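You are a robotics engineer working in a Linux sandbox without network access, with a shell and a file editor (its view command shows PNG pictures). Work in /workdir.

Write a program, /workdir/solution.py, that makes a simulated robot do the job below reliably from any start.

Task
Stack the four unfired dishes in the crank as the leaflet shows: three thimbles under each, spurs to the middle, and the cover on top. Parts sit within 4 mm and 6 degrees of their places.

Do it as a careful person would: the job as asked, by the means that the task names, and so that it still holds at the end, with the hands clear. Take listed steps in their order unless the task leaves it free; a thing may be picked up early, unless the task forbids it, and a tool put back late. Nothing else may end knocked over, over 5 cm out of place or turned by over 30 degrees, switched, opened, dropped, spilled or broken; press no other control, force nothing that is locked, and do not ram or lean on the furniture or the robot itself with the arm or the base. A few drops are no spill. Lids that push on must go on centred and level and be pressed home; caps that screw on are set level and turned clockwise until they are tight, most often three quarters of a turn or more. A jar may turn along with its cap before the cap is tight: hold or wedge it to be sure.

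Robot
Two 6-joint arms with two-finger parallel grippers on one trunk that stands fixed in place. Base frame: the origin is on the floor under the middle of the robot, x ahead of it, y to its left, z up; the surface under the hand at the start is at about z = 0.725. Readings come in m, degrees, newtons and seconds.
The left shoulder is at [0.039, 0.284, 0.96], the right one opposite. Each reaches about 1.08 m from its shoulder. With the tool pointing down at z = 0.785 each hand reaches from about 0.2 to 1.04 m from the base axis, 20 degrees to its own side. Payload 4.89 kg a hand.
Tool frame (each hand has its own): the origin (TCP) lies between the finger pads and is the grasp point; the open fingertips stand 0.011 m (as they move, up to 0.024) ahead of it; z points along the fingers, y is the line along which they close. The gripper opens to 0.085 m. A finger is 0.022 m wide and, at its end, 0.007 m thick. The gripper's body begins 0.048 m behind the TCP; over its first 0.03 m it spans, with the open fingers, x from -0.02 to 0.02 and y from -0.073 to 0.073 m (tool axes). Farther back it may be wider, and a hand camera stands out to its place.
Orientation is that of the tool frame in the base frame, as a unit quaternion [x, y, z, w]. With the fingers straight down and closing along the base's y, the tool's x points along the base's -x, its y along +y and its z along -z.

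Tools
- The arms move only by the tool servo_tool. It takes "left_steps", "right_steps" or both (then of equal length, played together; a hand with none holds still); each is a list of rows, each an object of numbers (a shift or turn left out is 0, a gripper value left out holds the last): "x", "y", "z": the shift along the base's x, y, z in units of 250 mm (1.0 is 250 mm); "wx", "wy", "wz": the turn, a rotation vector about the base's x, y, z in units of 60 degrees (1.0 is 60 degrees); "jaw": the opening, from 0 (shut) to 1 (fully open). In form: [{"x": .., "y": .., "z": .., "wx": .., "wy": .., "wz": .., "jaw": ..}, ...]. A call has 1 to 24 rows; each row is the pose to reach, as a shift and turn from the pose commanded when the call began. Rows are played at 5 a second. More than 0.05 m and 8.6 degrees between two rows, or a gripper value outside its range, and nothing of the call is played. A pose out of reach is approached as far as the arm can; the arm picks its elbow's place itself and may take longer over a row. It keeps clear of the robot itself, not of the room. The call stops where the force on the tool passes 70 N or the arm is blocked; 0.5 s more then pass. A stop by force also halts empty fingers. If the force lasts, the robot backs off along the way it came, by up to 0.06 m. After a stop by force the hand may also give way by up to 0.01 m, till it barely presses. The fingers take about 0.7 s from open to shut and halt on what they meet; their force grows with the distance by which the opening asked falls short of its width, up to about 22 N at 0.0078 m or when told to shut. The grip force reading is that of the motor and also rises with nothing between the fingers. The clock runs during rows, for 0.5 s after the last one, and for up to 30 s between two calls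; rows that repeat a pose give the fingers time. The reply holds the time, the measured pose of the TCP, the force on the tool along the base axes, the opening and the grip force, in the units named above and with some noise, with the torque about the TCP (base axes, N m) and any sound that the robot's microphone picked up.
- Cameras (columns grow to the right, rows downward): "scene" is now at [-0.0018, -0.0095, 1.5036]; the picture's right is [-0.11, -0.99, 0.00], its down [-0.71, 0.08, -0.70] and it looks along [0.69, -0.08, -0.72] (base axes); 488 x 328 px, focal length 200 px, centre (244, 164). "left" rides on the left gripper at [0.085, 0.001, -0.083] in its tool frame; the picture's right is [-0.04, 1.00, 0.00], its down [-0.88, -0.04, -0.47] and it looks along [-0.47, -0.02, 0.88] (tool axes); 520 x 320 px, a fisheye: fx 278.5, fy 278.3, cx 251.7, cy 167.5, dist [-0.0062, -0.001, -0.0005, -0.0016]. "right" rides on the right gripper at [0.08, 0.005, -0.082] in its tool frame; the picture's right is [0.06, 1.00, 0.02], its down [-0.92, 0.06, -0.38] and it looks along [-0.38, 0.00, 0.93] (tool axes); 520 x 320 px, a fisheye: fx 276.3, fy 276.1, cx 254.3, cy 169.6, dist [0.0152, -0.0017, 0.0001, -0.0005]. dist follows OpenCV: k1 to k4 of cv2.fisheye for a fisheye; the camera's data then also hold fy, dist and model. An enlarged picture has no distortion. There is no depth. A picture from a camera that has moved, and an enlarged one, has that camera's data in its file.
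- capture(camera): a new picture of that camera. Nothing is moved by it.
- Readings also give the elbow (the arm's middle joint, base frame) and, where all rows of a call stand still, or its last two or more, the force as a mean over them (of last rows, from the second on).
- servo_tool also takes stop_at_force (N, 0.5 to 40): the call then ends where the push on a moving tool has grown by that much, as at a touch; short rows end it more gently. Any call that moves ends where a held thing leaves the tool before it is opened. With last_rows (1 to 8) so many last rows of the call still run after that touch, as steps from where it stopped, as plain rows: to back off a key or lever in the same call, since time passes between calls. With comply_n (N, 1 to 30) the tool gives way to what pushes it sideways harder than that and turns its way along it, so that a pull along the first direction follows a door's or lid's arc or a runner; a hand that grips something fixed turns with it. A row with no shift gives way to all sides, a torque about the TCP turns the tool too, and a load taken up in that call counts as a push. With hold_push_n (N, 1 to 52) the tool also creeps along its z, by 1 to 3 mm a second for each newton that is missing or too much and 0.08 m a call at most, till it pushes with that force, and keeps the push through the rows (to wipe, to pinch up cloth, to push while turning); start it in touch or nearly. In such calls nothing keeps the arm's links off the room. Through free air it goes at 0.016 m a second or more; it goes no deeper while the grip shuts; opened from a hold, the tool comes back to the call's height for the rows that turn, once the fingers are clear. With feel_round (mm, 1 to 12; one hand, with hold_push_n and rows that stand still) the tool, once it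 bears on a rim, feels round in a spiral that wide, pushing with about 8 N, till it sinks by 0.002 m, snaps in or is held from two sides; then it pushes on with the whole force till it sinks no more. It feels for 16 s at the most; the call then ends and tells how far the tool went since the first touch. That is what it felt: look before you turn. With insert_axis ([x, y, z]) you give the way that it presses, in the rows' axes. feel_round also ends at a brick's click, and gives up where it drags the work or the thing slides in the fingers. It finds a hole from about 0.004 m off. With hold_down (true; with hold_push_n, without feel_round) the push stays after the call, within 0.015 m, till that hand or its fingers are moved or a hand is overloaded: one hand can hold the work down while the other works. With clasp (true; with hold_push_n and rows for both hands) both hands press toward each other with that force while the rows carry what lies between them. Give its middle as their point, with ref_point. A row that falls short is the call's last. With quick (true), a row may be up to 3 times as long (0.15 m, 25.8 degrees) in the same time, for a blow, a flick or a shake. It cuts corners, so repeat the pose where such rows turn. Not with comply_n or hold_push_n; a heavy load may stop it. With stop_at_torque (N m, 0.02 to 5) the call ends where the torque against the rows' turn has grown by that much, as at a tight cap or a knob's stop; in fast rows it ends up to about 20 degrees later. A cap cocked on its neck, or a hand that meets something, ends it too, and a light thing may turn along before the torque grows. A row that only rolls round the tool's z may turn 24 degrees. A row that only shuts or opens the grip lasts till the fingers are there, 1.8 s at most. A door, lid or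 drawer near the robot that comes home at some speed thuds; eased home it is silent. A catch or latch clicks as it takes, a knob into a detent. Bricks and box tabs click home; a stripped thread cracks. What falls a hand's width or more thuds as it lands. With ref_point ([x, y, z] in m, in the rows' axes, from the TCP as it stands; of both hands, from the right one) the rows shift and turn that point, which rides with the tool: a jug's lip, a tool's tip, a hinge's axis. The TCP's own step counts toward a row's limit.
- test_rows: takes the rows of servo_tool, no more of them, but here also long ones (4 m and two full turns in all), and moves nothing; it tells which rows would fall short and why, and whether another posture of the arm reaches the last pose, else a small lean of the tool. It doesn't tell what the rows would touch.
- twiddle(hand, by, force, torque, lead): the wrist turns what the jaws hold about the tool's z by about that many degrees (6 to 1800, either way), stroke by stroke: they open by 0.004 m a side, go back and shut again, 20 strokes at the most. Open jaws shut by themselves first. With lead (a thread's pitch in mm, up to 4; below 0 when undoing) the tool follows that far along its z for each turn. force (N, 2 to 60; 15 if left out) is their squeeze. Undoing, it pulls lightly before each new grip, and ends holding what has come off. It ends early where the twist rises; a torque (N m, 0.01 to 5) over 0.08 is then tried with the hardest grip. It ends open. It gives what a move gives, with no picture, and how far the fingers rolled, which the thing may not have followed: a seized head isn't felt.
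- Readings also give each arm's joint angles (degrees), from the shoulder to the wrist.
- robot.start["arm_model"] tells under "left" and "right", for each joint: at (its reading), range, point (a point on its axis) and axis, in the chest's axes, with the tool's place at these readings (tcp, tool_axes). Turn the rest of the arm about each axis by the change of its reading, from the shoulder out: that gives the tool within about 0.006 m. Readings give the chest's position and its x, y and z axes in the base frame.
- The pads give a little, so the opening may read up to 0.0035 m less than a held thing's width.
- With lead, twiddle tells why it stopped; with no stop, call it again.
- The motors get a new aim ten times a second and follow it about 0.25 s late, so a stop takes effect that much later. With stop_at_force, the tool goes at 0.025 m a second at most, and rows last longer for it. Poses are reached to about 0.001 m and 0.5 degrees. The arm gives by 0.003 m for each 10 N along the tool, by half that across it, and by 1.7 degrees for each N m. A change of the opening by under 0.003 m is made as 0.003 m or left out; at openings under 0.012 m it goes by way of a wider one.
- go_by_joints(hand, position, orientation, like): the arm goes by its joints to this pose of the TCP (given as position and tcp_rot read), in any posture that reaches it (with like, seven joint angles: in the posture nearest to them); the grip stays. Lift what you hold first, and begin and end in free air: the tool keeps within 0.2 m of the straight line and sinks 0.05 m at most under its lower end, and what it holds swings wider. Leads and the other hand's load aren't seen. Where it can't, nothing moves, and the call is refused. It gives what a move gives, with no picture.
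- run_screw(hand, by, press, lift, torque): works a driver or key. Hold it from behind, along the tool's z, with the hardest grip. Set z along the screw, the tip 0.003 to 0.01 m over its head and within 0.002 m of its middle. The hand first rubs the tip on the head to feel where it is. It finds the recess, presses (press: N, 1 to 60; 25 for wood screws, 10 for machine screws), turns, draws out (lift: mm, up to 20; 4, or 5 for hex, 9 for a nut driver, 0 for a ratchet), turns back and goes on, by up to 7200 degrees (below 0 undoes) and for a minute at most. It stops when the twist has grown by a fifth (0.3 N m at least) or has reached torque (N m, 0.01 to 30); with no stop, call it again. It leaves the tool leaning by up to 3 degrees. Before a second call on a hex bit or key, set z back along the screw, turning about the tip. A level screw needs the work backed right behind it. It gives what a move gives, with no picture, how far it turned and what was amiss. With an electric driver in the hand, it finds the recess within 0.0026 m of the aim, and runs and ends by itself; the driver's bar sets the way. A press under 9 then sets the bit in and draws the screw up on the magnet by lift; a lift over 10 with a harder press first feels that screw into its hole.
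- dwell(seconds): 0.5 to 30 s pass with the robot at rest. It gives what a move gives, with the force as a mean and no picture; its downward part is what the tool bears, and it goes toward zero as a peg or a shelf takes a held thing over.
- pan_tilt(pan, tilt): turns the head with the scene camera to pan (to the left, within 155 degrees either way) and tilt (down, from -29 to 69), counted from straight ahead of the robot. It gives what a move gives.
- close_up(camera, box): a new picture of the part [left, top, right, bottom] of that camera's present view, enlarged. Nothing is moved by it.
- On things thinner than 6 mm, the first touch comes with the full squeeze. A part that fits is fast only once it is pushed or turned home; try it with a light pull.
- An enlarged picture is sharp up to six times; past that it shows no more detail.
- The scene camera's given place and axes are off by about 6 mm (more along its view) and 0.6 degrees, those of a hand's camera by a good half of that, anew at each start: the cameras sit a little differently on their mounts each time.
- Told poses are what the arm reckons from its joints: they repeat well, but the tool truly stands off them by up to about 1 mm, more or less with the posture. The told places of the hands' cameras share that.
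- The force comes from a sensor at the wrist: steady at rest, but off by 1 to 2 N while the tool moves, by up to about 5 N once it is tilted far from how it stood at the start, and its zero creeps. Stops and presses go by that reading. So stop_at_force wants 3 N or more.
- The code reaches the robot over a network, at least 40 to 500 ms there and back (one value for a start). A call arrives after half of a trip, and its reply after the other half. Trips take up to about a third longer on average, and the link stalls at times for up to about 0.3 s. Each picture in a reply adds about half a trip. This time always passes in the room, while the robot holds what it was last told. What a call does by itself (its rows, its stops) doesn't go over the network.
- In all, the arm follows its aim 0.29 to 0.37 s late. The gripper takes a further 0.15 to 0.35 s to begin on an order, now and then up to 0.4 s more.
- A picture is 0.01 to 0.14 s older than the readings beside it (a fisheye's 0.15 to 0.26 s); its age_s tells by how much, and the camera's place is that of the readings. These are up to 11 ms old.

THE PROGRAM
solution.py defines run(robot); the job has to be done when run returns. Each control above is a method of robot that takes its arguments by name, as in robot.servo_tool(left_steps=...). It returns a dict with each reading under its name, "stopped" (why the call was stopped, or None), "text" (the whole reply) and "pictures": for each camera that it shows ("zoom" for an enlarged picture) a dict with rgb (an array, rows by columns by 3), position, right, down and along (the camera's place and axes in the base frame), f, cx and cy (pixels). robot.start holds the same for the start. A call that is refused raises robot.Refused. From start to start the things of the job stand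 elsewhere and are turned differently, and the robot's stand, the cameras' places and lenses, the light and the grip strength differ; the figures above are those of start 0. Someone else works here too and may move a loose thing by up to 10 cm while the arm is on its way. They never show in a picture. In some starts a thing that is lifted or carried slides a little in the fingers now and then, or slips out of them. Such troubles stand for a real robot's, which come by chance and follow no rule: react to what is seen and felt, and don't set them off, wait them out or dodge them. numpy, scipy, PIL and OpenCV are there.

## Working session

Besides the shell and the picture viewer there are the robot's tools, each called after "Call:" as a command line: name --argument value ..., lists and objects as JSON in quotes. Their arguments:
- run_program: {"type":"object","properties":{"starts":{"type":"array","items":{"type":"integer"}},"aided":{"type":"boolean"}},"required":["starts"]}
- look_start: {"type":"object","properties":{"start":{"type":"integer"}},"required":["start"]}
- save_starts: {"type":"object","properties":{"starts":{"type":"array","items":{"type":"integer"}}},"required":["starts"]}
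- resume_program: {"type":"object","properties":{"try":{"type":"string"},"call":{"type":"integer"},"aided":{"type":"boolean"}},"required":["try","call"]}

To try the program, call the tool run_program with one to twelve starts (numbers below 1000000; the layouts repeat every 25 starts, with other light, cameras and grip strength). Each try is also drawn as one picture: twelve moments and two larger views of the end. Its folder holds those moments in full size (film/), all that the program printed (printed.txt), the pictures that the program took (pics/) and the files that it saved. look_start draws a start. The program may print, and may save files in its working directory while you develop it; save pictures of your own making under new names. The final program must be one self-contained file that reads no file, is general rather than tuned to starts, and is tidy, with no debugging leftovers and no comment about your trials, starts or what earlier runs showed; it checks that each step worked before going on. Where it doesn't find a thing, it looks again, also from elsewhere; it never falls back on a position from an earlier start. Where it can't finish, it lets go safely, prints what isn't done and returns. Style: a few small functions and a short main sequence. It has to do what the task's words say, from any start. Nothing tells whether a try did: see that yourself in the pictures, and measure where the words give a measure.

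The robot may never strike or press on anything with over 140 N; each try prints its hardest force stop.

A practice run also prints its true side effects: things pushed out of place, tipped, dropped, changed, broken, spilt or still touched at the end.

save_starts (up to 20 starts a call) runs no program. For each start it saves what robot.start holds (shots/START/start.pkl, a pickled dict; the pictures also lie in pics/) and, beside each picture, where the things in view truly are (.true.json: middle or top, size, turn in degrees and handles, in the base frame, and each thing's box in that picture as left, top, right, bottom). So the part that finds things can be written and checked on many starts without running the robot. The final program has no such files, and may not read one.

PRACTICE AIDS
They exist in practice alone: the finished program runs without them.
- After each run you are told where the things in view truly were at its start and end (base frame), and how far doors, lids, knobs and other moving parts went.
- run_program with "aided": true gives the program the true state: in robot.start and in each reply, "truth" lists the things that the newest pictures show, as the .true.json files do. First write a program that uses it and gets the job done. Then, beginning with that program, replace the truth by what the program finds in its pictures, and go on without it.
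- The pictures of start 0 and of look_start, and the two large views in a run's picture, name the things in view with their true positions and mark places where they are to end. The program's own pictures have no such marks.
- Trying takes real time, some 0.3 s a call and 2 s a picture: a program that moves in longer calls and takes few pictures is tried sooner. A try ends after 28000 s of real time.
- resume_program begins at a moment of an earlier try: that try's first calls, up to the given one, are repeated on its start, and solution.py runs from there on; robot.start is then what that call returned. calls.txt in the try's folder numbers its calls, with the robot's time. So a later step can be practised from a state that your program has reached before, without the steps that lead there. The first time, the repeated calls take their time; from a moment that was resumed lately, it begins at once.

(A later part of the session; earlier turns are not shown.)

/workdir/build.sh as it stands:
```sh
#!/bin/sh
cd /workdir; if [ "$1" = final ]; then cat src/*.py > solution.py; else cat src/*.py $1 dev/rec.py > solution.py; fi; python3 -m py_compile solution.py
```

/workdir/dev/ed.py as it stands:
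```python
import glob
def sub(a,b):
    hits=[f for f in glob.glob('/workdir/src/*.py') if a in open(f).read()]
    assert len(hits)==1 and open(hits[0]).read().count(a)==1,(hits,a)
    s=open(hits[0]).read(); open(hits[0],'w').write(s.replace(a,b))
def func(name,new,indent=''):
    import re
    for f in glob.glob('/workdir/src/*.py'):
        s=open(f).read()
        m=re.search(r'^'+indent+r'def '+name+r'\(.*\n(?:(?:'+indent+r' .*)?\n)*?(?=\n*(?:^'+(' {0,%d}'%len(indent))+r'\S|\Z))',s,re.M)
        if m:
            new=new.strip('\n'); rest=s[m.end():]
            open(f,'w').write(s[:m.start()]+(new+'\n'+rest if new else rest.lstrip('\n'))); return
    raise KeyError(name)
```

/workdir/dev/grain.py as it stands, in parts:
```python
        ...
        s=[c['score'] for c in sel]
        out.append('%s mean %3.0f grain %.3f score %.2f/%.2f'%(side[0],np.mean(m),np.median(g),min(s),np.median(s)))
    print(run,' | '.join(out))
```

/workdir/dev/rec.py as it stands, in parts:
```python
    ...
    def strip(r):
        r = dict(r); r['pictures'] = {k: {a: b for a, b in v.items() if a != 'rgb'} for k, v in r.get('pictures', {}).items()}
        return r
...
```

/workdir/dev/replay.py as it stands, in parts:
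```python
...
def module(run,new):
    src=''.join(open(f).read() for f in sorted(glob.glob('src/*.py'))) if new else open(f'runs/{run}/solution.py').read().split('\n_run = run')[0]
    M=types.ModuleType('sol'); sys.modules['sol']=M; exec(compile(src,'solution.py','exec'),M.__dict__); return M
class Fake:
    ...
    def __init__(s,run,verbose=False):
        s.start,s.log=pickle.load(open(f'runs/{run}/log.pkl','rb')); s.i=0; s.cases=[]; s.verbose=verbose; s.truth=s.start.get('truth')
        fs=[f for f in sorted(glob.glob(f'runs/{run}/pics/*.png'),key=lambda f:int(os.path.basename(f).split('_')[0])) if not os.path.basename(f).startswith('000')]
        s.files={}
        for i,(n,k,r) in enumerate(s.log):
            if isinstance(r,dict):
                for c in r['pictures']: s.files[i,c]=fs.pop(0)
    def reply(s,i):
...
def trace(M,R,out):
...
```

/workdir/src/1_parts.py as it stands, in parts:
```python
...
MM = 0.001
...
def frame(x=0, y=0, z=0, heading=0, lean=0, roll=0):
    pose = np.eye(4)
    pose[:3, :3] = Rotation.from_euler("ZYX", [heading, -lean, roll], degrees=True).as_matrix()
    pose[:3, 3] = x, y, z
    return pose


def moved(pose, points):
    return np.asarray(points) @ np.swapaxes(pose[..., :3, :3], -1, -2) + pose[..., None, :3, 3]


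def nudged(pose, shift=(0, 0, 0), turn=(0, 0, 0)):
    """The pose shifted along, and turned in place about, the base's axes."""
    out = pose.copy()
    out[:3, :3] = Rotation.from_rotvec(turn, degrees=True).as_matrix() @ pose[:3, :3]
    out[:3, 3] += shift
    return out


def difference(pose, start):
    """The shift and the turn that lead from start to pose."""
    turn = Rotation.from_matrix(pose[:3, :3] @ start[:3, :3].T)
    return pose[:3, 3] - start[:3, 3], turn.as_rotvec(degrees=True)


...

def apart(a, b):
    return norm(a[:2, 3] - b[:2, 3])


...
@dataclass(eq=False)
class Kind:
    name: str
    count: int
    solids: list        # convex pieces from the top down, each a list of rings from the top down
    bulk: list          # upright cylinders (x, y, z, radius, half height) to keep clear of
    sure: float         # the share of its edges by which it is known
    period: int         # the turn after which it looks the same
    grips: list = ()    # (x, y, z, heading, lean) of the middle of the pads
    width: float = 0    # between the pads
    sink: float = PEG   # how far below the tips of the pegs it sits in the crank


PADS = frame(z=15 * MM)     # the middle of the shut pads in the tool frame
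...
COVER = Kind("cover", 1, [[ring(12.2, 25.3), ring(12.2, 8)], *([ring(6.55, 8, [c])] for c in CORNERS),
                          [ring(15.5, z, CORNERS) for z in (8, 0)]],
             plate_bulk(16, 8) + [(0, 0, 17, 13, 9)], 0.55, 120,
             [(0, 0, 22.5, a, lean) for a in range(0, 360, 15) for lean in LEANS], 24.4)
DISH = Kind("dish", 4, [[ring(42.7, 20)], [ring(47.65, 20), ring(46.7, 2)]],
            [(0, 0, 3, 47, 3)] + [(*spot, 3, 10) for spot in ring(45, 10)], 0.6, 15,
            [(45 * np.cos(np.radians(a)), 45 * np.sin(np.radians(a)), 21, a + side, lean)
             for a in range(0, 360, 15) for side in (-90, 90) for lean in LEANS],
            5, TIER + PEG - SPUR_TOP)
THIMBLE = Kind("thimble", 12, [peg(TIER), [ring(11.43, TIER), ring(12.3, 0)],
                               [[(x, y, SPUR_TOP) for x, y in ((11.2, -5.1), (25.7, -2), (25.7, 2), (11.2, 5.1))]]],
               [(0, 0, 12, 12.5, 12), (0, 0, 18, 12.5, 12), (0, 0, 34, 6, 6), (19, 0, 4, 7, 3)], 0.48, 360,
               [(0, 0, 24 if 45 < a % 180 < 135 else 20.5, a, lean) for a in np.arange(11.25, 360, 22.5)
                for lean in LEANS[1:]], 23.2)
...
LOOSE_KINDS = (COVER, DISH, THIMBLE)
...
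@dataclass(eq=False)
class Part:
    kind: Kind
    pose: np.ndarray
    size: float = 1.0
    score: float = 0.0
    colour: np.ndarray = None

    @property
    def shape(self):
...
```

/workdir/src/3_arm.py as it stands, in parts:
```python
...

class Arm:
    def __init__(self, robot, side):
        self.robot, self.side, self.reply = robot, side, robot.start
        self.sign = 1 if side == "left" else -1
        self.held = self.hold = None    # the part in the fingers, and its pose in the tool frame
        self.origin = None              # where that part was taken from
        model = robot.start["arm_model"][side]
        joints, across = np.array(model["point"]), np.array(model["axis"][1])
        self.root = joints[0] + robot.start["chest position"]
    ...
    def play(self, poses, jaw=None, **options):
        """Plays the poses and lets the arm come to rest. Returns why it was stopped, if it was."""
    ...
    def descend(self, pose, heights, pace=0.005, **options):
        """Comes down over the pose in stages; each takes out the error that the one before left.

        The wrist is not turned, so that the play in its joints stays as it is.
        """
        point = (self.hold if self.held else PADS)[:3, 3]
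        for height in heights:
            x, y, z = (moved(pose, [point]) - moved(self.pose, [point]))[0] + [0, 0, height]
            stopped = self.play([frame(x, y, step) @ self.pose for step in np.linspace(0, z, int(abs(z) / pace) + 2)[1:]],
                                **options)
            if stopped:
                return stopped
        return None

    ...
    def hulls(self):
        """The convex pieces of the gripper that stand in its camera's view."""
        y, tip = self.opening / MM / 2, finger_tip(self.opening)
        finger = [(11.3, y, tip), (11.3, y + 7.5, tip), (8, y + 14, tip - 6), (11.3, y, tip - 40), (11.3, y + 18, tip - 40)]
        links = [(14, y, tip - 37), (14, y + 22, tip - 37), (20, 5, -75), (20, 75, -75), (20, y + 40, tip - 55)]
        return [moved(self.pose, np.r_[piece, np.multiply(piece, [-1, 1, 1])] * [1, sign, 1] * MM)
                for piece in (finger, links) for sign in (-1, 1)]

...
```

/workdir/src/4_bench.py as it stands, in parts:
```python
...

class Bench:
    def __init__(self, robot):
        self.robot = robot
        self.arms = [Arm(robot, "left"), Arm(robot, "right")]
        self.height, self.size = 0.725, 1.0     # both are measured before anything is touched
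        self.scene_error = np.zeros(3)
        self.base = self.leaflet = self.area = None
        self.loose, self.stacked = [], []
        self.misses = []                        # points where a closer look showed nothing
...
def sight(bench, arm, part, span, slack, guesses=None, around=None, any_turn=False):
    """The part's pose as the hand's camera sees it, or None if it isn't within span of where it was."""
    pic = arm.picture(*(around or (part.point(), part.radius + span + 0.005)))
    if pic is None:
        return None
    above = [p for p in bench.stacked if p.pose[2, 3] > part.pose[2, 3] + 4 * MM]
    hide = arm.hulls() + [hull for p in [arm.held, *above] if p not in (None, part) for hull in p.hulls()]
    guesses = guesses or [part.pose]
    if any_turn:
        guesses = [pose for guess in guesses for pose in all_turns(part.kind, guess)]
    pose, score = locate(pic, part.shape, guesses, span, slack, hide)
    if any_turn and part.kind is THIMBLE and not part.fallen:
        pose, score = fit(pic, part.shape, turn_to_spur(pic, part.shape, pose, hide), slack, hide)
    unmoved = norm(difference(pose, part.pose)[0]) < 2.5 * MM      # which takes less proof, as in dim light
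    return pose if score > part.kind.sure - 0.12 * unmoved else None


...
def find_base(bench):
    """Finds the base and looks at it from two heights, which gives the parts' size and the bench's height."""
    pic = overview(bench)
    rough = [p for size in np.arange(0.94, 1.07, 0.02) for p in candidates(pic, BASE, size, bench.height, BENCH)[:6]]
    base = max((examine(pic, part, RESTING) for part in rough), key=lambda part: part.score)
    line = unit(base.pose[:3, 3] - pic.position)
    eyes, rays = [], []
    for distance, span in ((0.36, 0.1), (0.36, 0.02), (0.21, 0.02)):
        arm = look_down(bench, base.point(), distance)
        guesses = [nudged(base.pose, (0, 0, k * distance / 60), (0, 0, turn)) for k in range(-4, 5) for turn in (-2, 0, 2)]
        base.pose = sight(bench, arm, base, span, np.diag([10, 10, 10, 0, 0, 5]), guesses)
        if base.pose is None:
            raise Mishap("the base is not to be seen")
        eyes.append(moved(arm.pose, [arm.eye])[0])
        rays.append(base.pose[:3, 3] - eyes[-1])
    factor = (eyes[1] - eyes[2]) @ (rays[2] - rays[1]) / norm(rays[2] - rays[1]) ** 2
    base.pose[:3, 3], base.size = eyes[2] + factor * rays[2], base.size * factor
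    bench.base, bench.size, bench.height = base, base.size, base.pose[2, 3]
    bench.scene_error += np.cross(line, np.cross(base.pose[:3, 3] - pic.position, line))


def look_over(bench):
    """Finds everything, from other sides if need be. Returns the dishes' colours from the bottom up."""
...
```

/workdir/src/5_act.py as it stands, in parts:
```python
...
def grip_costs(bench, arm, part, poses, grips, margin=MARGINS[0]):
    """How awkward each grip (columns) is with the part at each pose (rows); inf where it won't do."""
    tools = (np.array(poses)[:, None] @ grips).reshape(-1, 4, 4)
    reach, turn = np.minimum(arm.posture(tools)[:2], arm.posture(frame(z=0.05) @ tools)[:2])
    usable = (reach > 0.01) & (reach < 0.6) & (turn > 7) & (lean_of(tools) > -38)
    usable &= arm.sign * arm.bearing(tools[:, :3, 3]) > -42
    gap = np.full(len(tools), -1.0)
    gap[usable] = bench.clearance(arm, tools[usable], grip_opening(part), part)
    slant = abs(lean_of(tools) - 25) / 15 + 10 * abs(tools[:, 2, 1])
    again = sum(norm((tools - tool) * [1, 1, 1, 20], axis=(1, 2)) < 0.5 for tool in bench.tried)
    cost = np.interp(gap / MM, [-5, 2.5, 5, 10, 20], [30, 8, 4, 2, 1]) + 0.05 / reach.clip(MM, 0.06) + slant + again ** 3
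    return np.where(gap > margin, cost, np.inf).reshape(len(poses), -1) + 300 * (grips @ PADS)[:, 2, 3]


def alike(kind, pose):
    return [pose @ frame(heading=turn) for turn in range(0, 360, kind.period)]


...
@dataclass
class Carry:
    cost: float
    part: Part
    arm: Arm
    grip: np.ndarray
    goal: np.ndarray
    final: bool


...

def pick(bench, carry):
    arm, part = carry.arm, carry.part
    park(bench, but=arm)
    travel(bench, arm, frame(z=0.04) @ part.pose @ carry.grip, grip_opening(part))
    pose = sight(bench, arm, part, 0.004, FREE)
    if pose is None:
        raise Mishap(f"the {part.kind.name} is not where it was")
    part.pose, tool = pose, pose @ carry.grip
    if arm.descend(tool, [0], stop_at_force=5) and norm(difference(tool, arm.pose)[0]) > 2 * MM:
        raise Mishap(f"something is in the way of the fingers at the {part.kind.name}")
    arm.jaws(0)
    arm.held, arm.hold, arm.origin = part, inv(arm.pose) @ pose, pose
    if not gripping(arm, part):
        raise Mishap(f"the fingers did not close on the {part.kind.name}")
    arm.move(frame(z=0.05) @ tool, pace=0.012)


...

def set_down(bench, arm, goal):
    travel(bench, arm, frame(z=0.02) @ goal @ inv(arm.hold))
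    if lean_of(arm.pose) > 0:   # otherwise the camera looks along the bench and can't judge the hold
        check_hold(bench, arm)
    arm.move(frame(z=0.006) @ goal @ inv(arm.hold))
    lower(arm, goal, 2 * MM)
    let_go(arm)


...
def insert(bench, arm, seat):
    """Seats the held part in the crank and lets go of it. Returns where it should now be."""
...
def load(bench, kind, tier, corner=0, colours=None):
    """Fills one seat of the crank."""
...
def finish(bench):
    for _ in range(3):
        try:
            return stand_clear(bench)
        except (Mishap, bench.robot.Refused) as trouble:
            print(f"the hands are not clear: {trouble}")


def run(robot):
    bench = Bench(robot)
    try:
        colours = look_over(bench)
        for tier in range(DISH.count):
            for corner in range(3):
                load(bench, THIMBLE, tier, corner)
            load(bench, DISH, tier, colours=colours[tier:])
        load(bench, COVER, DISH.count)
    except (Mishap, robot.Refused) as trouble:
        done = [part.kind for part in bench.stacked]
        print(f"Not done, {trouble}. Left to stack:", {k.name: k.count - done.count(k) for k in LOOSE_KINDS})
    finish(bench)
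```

View /workdir/v/d.png

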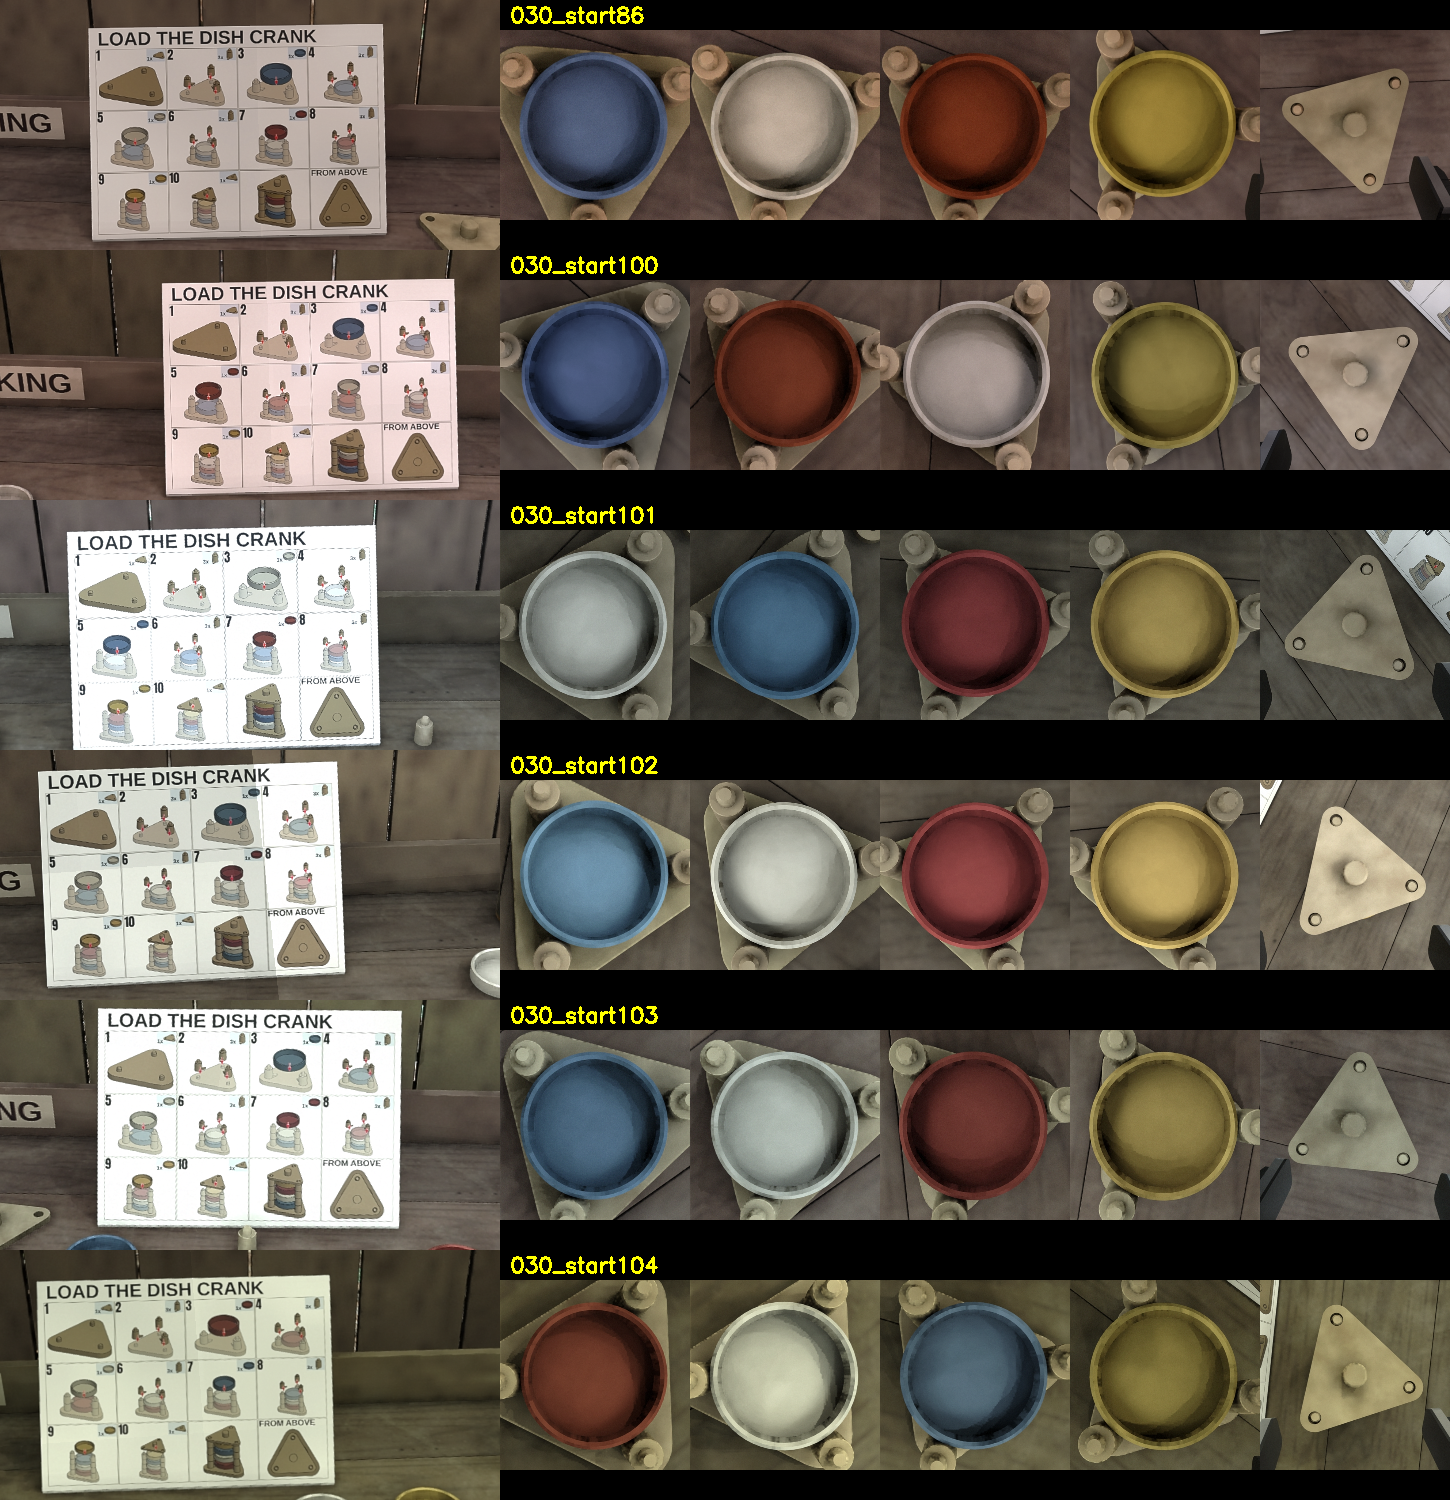

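```bash
cd /workdir && cat > dev/darkscene.py <<'E'
import sys,pickle
sys.path.insert(0,'dev')
from replay import *
cv2.setNumThreads(1)
rng=np.random.default_rng(0)
class Dark(Fake):
    def reply(s,i):
        r=super().reply(i)
        if s.log[i][1].get('camera')=='scene':
            for v in r['pictures'].values(): v['rgb']=np.clip(np.rint(v['rgb']*0.27+rng.normal(0,2.2,v['rgb'].shape)),0,255).astype(np.uint8)
        return r
for run in sys.argv[1:]:
    M=module(None,True); R=Dark(run); b=M.Bench(R); got={}
    rec=M.recognise
    def recognise(b,pic,floors):
        f=rec(b,pic,floors); got['f']=f; got['g']=pic.grain; return f
    M.recognise=recognise
    try: order=M.look_over(b); msg=(order*100).round().astype(int).tolist()
    except BaseException as e: msg=repr(e)
    print(run,'grain %.3f'%got.get('g',0),'calls',R.i,len(b.loose),' '.join('%s%.2f'%(p.kind.name[0],p.score) for p in got.get('f',[])),'\n   ',msg,'\n   ',[l for l in open(f'runs/{run}/trace.txt') if l.startswith('order')][0].strip())
E
(python3 dev/darkscene.py 030_start100 030_start101 030_start104 > /tmp/a.txt 2>&1 & python3 dev/darkscene.py 030_start103 030_start86 030_start108 > /tmp/b.txt 2>&1; wait); cat /tmp/a.txt /tmp/b.txt | cut -c1-260
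```

```text
030_start100 grain 0.028 calls 50 17 c0.82 d0.82 d0.81 d0.79 d0.79 d0.78 t0.78 t0.78 t0.76 d0.75 t0.74 t0.73 d0.73 t0.72 t0.72 t0.71 t0.70 t0.70 t0.68 d0.67 t0.67 t0.61 t0.61 d0.59 t0.58 t0.55 t0.55 d0.54 t0.53 t0.53 t0.53 d0.51 
    [[-27, -4, 31], [35, -6, -28], [-6, 2, 5], [15, 15, -30]] 
    order [[-34.0, -3.0, 36.0], [41.0, -7.0, -34.0], [-10.0, 1.0, 9.0], [16.0, 16.0, -32.0]]
030_start101 grain 0.025 calls 67 17 d0.90 d0.90 d0.88 d0.88 d0.87 c0.86 d0.84 d0.84 d0.84 d0.83 d0.82 t0.82 d0.81 t0.81 t0.81 d0.80 d0.80 t0.78 t0.78 t0.77 t0.77 t0.77 t0.76 t0.74 t0.73 t0.73 t0.60 t0.60 t0.60 t0.58 t0.58 t0.58 t0.57 t0.57 t0.57 t0.57 
    [[-8, 2, 6], [-31, 1, 30], [32, -22, -10], [17, 9, -26]] 
    order [[-7.0, -1.0, 9.0], [-35.0, 2.0, 33.0], [39.0, -27.0, -12.0], [19.0, 10.0, -29.0]]
the right hand did not get there: it fell short; looking again
030_start104 grain 0.032 calls 54 15 d0.88 d0.83 d0.83 d0.82 d0.77 d0.77 d0.77 c0.76 t0.72 d0.71 t0.70 t0.69 t0.68 d0.67 t0.66 t0.65 t0.65 t0.64 t0.64 t0.64 t0.60 d0.60 t0.58 d0.58 t0.56 t0.56 t0.56 d0.55 d0.55 t0.55 t0.54 t0.53 t0.53 d0.52 t0.52 t0.52 t0.52 
    End('diverged at 54: servo_tool vs pan_tilt') 
    order [[32.0, -17.0, -16.0], [-9.0, -4.0, 13.0], [-33.0, -5.0, 38.0], [12.0, 8.0, -19.0]]
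the left hand did not get there: it fell short; looking again
030_start103 grain 0.037 calls 40 14 d0.90 d0.86 d0.85 d0.84 d0.79 d0.79 t0.78 t0.78 t0.77 t0.76 d0.75 c0.74 t0.73 t0.73 t0.72 d0.71 t0.69 t0.68 t0.63 t0.62 t0.60 t0.60 t0.60 t0.58 t0.58 t0.58 t0.58 t0.58 d0.56 t0.56 t0.56 t0.55 t0.54 t0.53 t0.50 
    End('diverged at 40: servo_tool vs pan_tilt') 
    order [[-33.0, 4.0, 29.0], [-9.0, 3.0, 5.0], [33.0, -16.0, -17.0], [14.0, 12.0, -26.0]]
030_start86 grain 0.028 calls 45 17 d0.90 d0.86 d0.85 d0.85 d0.82 d0.79 d0.79 d0.77 d0.76 t0.74 d0.74 t0.73 t0.72 t0.72 t0.71 t0.70 t0.70 c0.69 t0.69 t0.69 t0.68 d0.66 d0.65 t0.64 t0.63 t0.57 t0.57 t0.57 t0.56 t0.56 t0.56 t0.55 t0.55 t0.54 t0.53 t0.52 t0.52 
    [[-28, 0, 27], [-7, 5, 2], [40, -5, -34], [19, 21, -39]] 
    order [[-34.0, -1.0, 35.0], [-8.0, 4.0, 4.0], [49.0, -5.0, -44.0], [21.0, 25.0, -46.0]]
the left hand did not get there: it fell short; looking again
030_start108 grain 0.040 calls 41 15 d0.89 d0.84 d0.84 d0.81 c0.79 t0.78 d0.76 d0.76 t0.73 d0.73 t0.70 t0.70 t0.69 t0.68 d0.68 t0.68 t0.67 d0.67 t0.67 t0.65 t0.64 d0.62 t0.59 d0.59 t0.57 t0.55 d0.54 t0.54 t0.53 t0.53 t0.51 t0.50 
    End('diverged at 41: servo_tool vs pan_tilt') 
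    order [[-8.0, -4.0, 13.0], [-30.0, -7.0, 36.0], [37.0, -22.0, -15.0], [15.0, 8.0, -22.0]]
```

```bash
cd /workdir && python3 dev/chk.py 030_start105 030_start106 030_start107 030_start108 030_start109 030_start110; python3 -c "
from PIL import Image
im=Image.open('v/d.png'); im.resize((im.width*2//3,im.height*2//3),Image.LANCZOS).save('v/d.png')"; awk 'length>118 {print FILENAME":"FNR": "length}' src/*.py; python3 -m pyflakes solution.py 2>&1 | head
```

```text
src/3_arm.py:143: 122
src/3_arm.py:175: 124
src/4_bench.py:249: 123
src/5_act.py:20: 121
python3.13: No module named pyflakes
```

View /workdir/v/d.png

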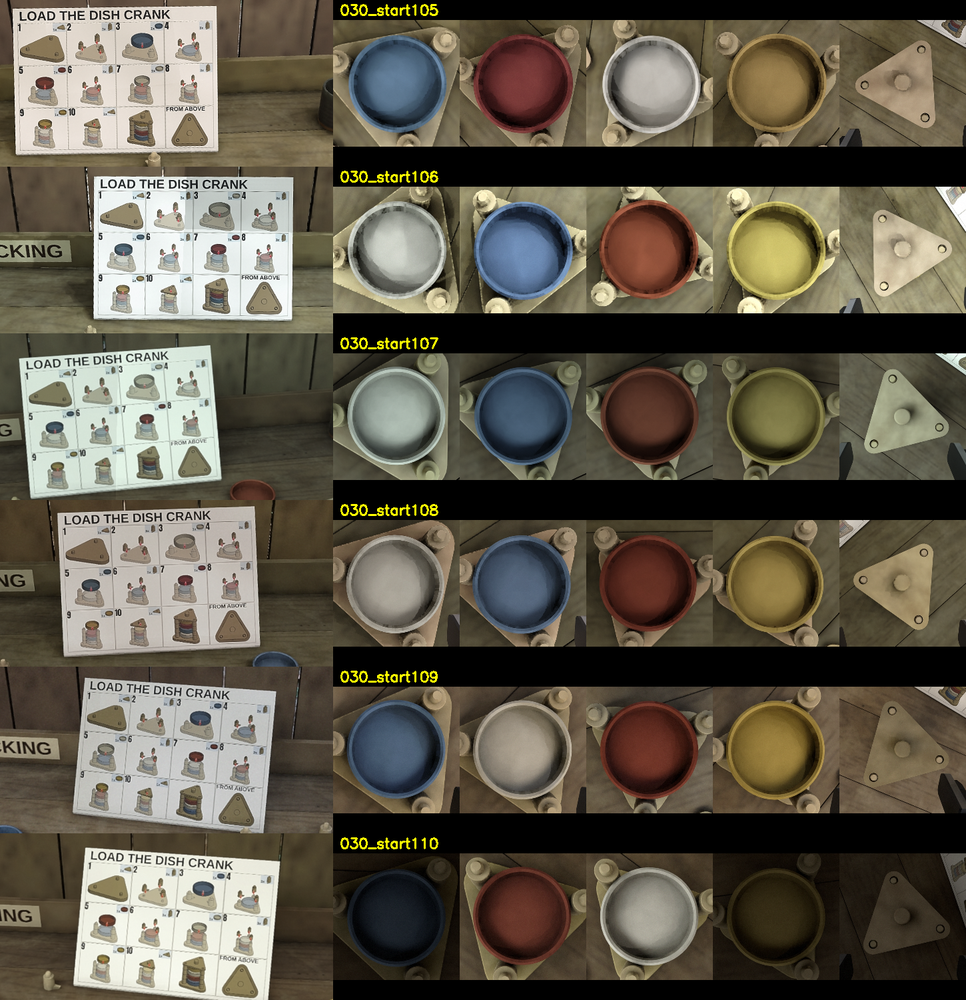

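```bash
cd /workdir && python3 - <<'E'
import sys; sys.path.insert(0,'dev')
from ed import *
sub("""            stopped = self.play([frame(x, y, step) @ self.pose for step in np.linspace(0, z, int(abs(z) / pace) + 2)[1:]],
                                **options)
""","""            steps = np.linspace(0, z, int(abs(z) / pace) + 2)[1:]
            stopped = self.play([frame(x, y, step) @ self.pose for step in steps], **options)
""")
sub("""        finger = [(11.3, y, tip), (11.3, y + 7.5, tip), (8, y + 14, tip - 6), (11.3, y, tip - 40), (11.3, y + 18, tip - 40)]
""","""        finger = [(11.3, y, tip), (11.3, y + 7.5, tip), (8, y + 14, tip - 6),
                  (11.3, y, tip - 40), (11.3, y + 18, tip - 40)]
""")
sub("""        guesses = [nudged(base.pose, (0, 0, k * distance / 60), (0, 0, turn)) for k in range(-4, 5) for turn in (-2, 0, 2)]
""","""        guesses = [nudged(base.pose, (0, 0, k * distance / 60), (0, 0, turn))
                   for k in range(-4, 5) for turn in (-2, 0, 2)]
""")
sub("""    cost = np.interp(gap / MM, [-5, 2.5, 5, 10, 20], [30, 8, 4, 2, 1]) + 0.05 / reach.clip(MM, 0.06) + slant + again ** 3
    return np.where(gap > margin, cost, np.inf).reshape(len(poses), -1) + 300 * (grips @ PADS)[:, 2, 3]
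""","""    cramped = np.interp(gap / MM, [-5, 2.5, 5, 10, 20], [30, 8, 4, 2, 1])
    stretched, shallow = 0.05 / reach.clip(MM, 0.06), 300 * (grips @ PADS)[:, 2, 3]
    cost = np.where(gap > margin, cramped + stretched + slant + again ** 3, np.inf)
    return cost.reshape(len(poses), -1) + shallow
""")
def doc(head,text,indent='    '): sub(head+'\n',head+'\n'+indent+'"""'+text+'"""\n')
doc('def moved(pose, points):',"Points of the pose's own frame, in the frame that the pose is given in.")
doc('def apart(a, b):',"The distance between two poses, seen from above.")
doc('class Kind:',"What all parts of one kind have in common.")
sub('''    """What all parts of one kind have in common."""\n''','''    """What all parts of one kind have in common."""\n\n''')
doc('class Part:',"One part, as last seen or felt.")
sub('''    """One part, as last seen or felt."""\n''','''    """One part, as last seen or felt."""\n\n''')
doc('class Arm:',"One arm with its gripper and its camera.")
sub('''    """One arm with its gripper and its camera."""\n''','''    """One arm with its gripper and its camera."""\n\n''')
doc('class Bench:',"All that is known of the scene.")
sub('''    """All that is known of the scene."""\n''','''    """All that is known of the scene."""\n\n''')
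doc('class Carry:',"A part's way to a goal: its seat if final, or else a spot on the bench.")
sub('''or else a spot on the bench."""\n''','''or else a spot on the bench."""\n\n''')
doc('def alike(kind, pose):',"The poses in which a part of this kind looks the same as in this one.")
doc('def pick(bench, carry):',"Takes a last look at the part, grips it and lifts it.")
doc('def set_down(bench, arm, goal):',"Sets the held part on the bench.")
sub("""    unmoved = norm(difference(pose, part.pose)[0]) < 2.5 * MM      # which takes less proof, as in dim light
    return pose if score > part.kind.sure - 0.12 * unmoved else None
""","""    expected = norm(difference(pose, part.pose)[0]) < 2.5 * MM      # if so, fewer of its edges will do
    return pose if score > part.kind.sure - 0.12 * expected else None
""")
func('run','''
def run(robot):
    bench = Bench(robot)
    try:
        colours = look_over(bench)
        for tier in range(DISH.count):
            for corner in range(3):
                load(bench, THIMBLE, tier, corner)
            load(bench, DISH, tier, colours=colours[tier:])
        load(bench, COVER, DISH.count)
    except Exception as trouble:    # whatever it is, the hands still have to let go and get clear
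        done = [part.kind for part in bench.stacked]
        print(f"Not done, {trouble}. Left to stack:", {k.name: k.count - done.count(k) for k in LOOSE_KINDS})
    finish(bench)
''')
E
cat > dev/same.py <<'E'
import sys
sys.path.insert(0,'dev')
from replay import *
cv2.setNumThreads(1)
class Same(Fake):
    worst=0
    def __getattr__(s,name):
        f=Fake.__getattr__(s,name)
        def call(**kw):
            k=s.log[s.i][1] if s.i<len(s.log) else {}
            for key in ('left_steps','right_steps'):
                if key in kw: assert len(kw[key])==len(k[key]),s.i; s.worst=max(s.worst,max(abs(a[n]-b[n]) for a,b in zip(kw[key],k[key]) for n in a))
            return f(**kw)
        return call
M=module(None,True); R=Same(sys.argv[1]); M.run(R); print(sys.argv[1],R.i,len(R.log),R.worst)
E
./build.sh && (python3 dev/same.py 030_start108 | tail -4 | cut -c1-200 & python3 dev/same.py 030_start106 | tail -3| cut -c1-200; wait); awk 'length>120' src/*.py; tail -25 src/5_act.py
```

```text
the thimble is not where it was; looking again
  #474 t=1301.4 r [ 814.5 -184.5  890.1] F [-0.5, -1.0, -0.2] w 0.0247 stopped in row 12 (right hand): TOUCH
030_start106 482 482 0
  #390 t=1064.5 l [640.  -80.2 748.8] F [-0.5, -1.0, 1.0] w 0.0228 stopped in row 7 (left hand): TOUCH
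  #471 t=1285.1 l [827.3 293.3 799.3] F [0.4, -1.2, -0.6] w 0.0 stopped in row 6 (left hand): the held thing left the tool; the commanded pose is now the measured one
the left hand did not get there: stopped in row 6 (left hand): the held thing left the tool; the commanded pose is now the measured one; looking again
030_start108 542 542 0
            upset = True
    raise Mishap(f"a {kind.name} could not be stacked")


def finish(bench):
    for _ in range(3):
        try:
            return stand_clear(bench)
        except (Mishap, bench.robot.Refused) as trouble:
            print(f"the hands are not clear: {trouble}")


def run(robot):
    bench = Bench(robot)
    try:
        colours = look_over(bench)
        for tier in range(DISH.count):
            for corner in range(3):
                load(bench, THIMBLE, tier, corner)
            load(bench, DISH, tier, colours=colours[tier:])
        load(bench, COVER, DISH.count)
    except Exception as trouble:    # whatever it is, the hands still have to let go and get clear
        done = [part.kind for part in bench.stacked]
        print(f"Not done, {trouble}. Left to stack:", {k.name: k.count - done.count(k) for k in LOOSE_KINDS})
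    finish(bench)
```

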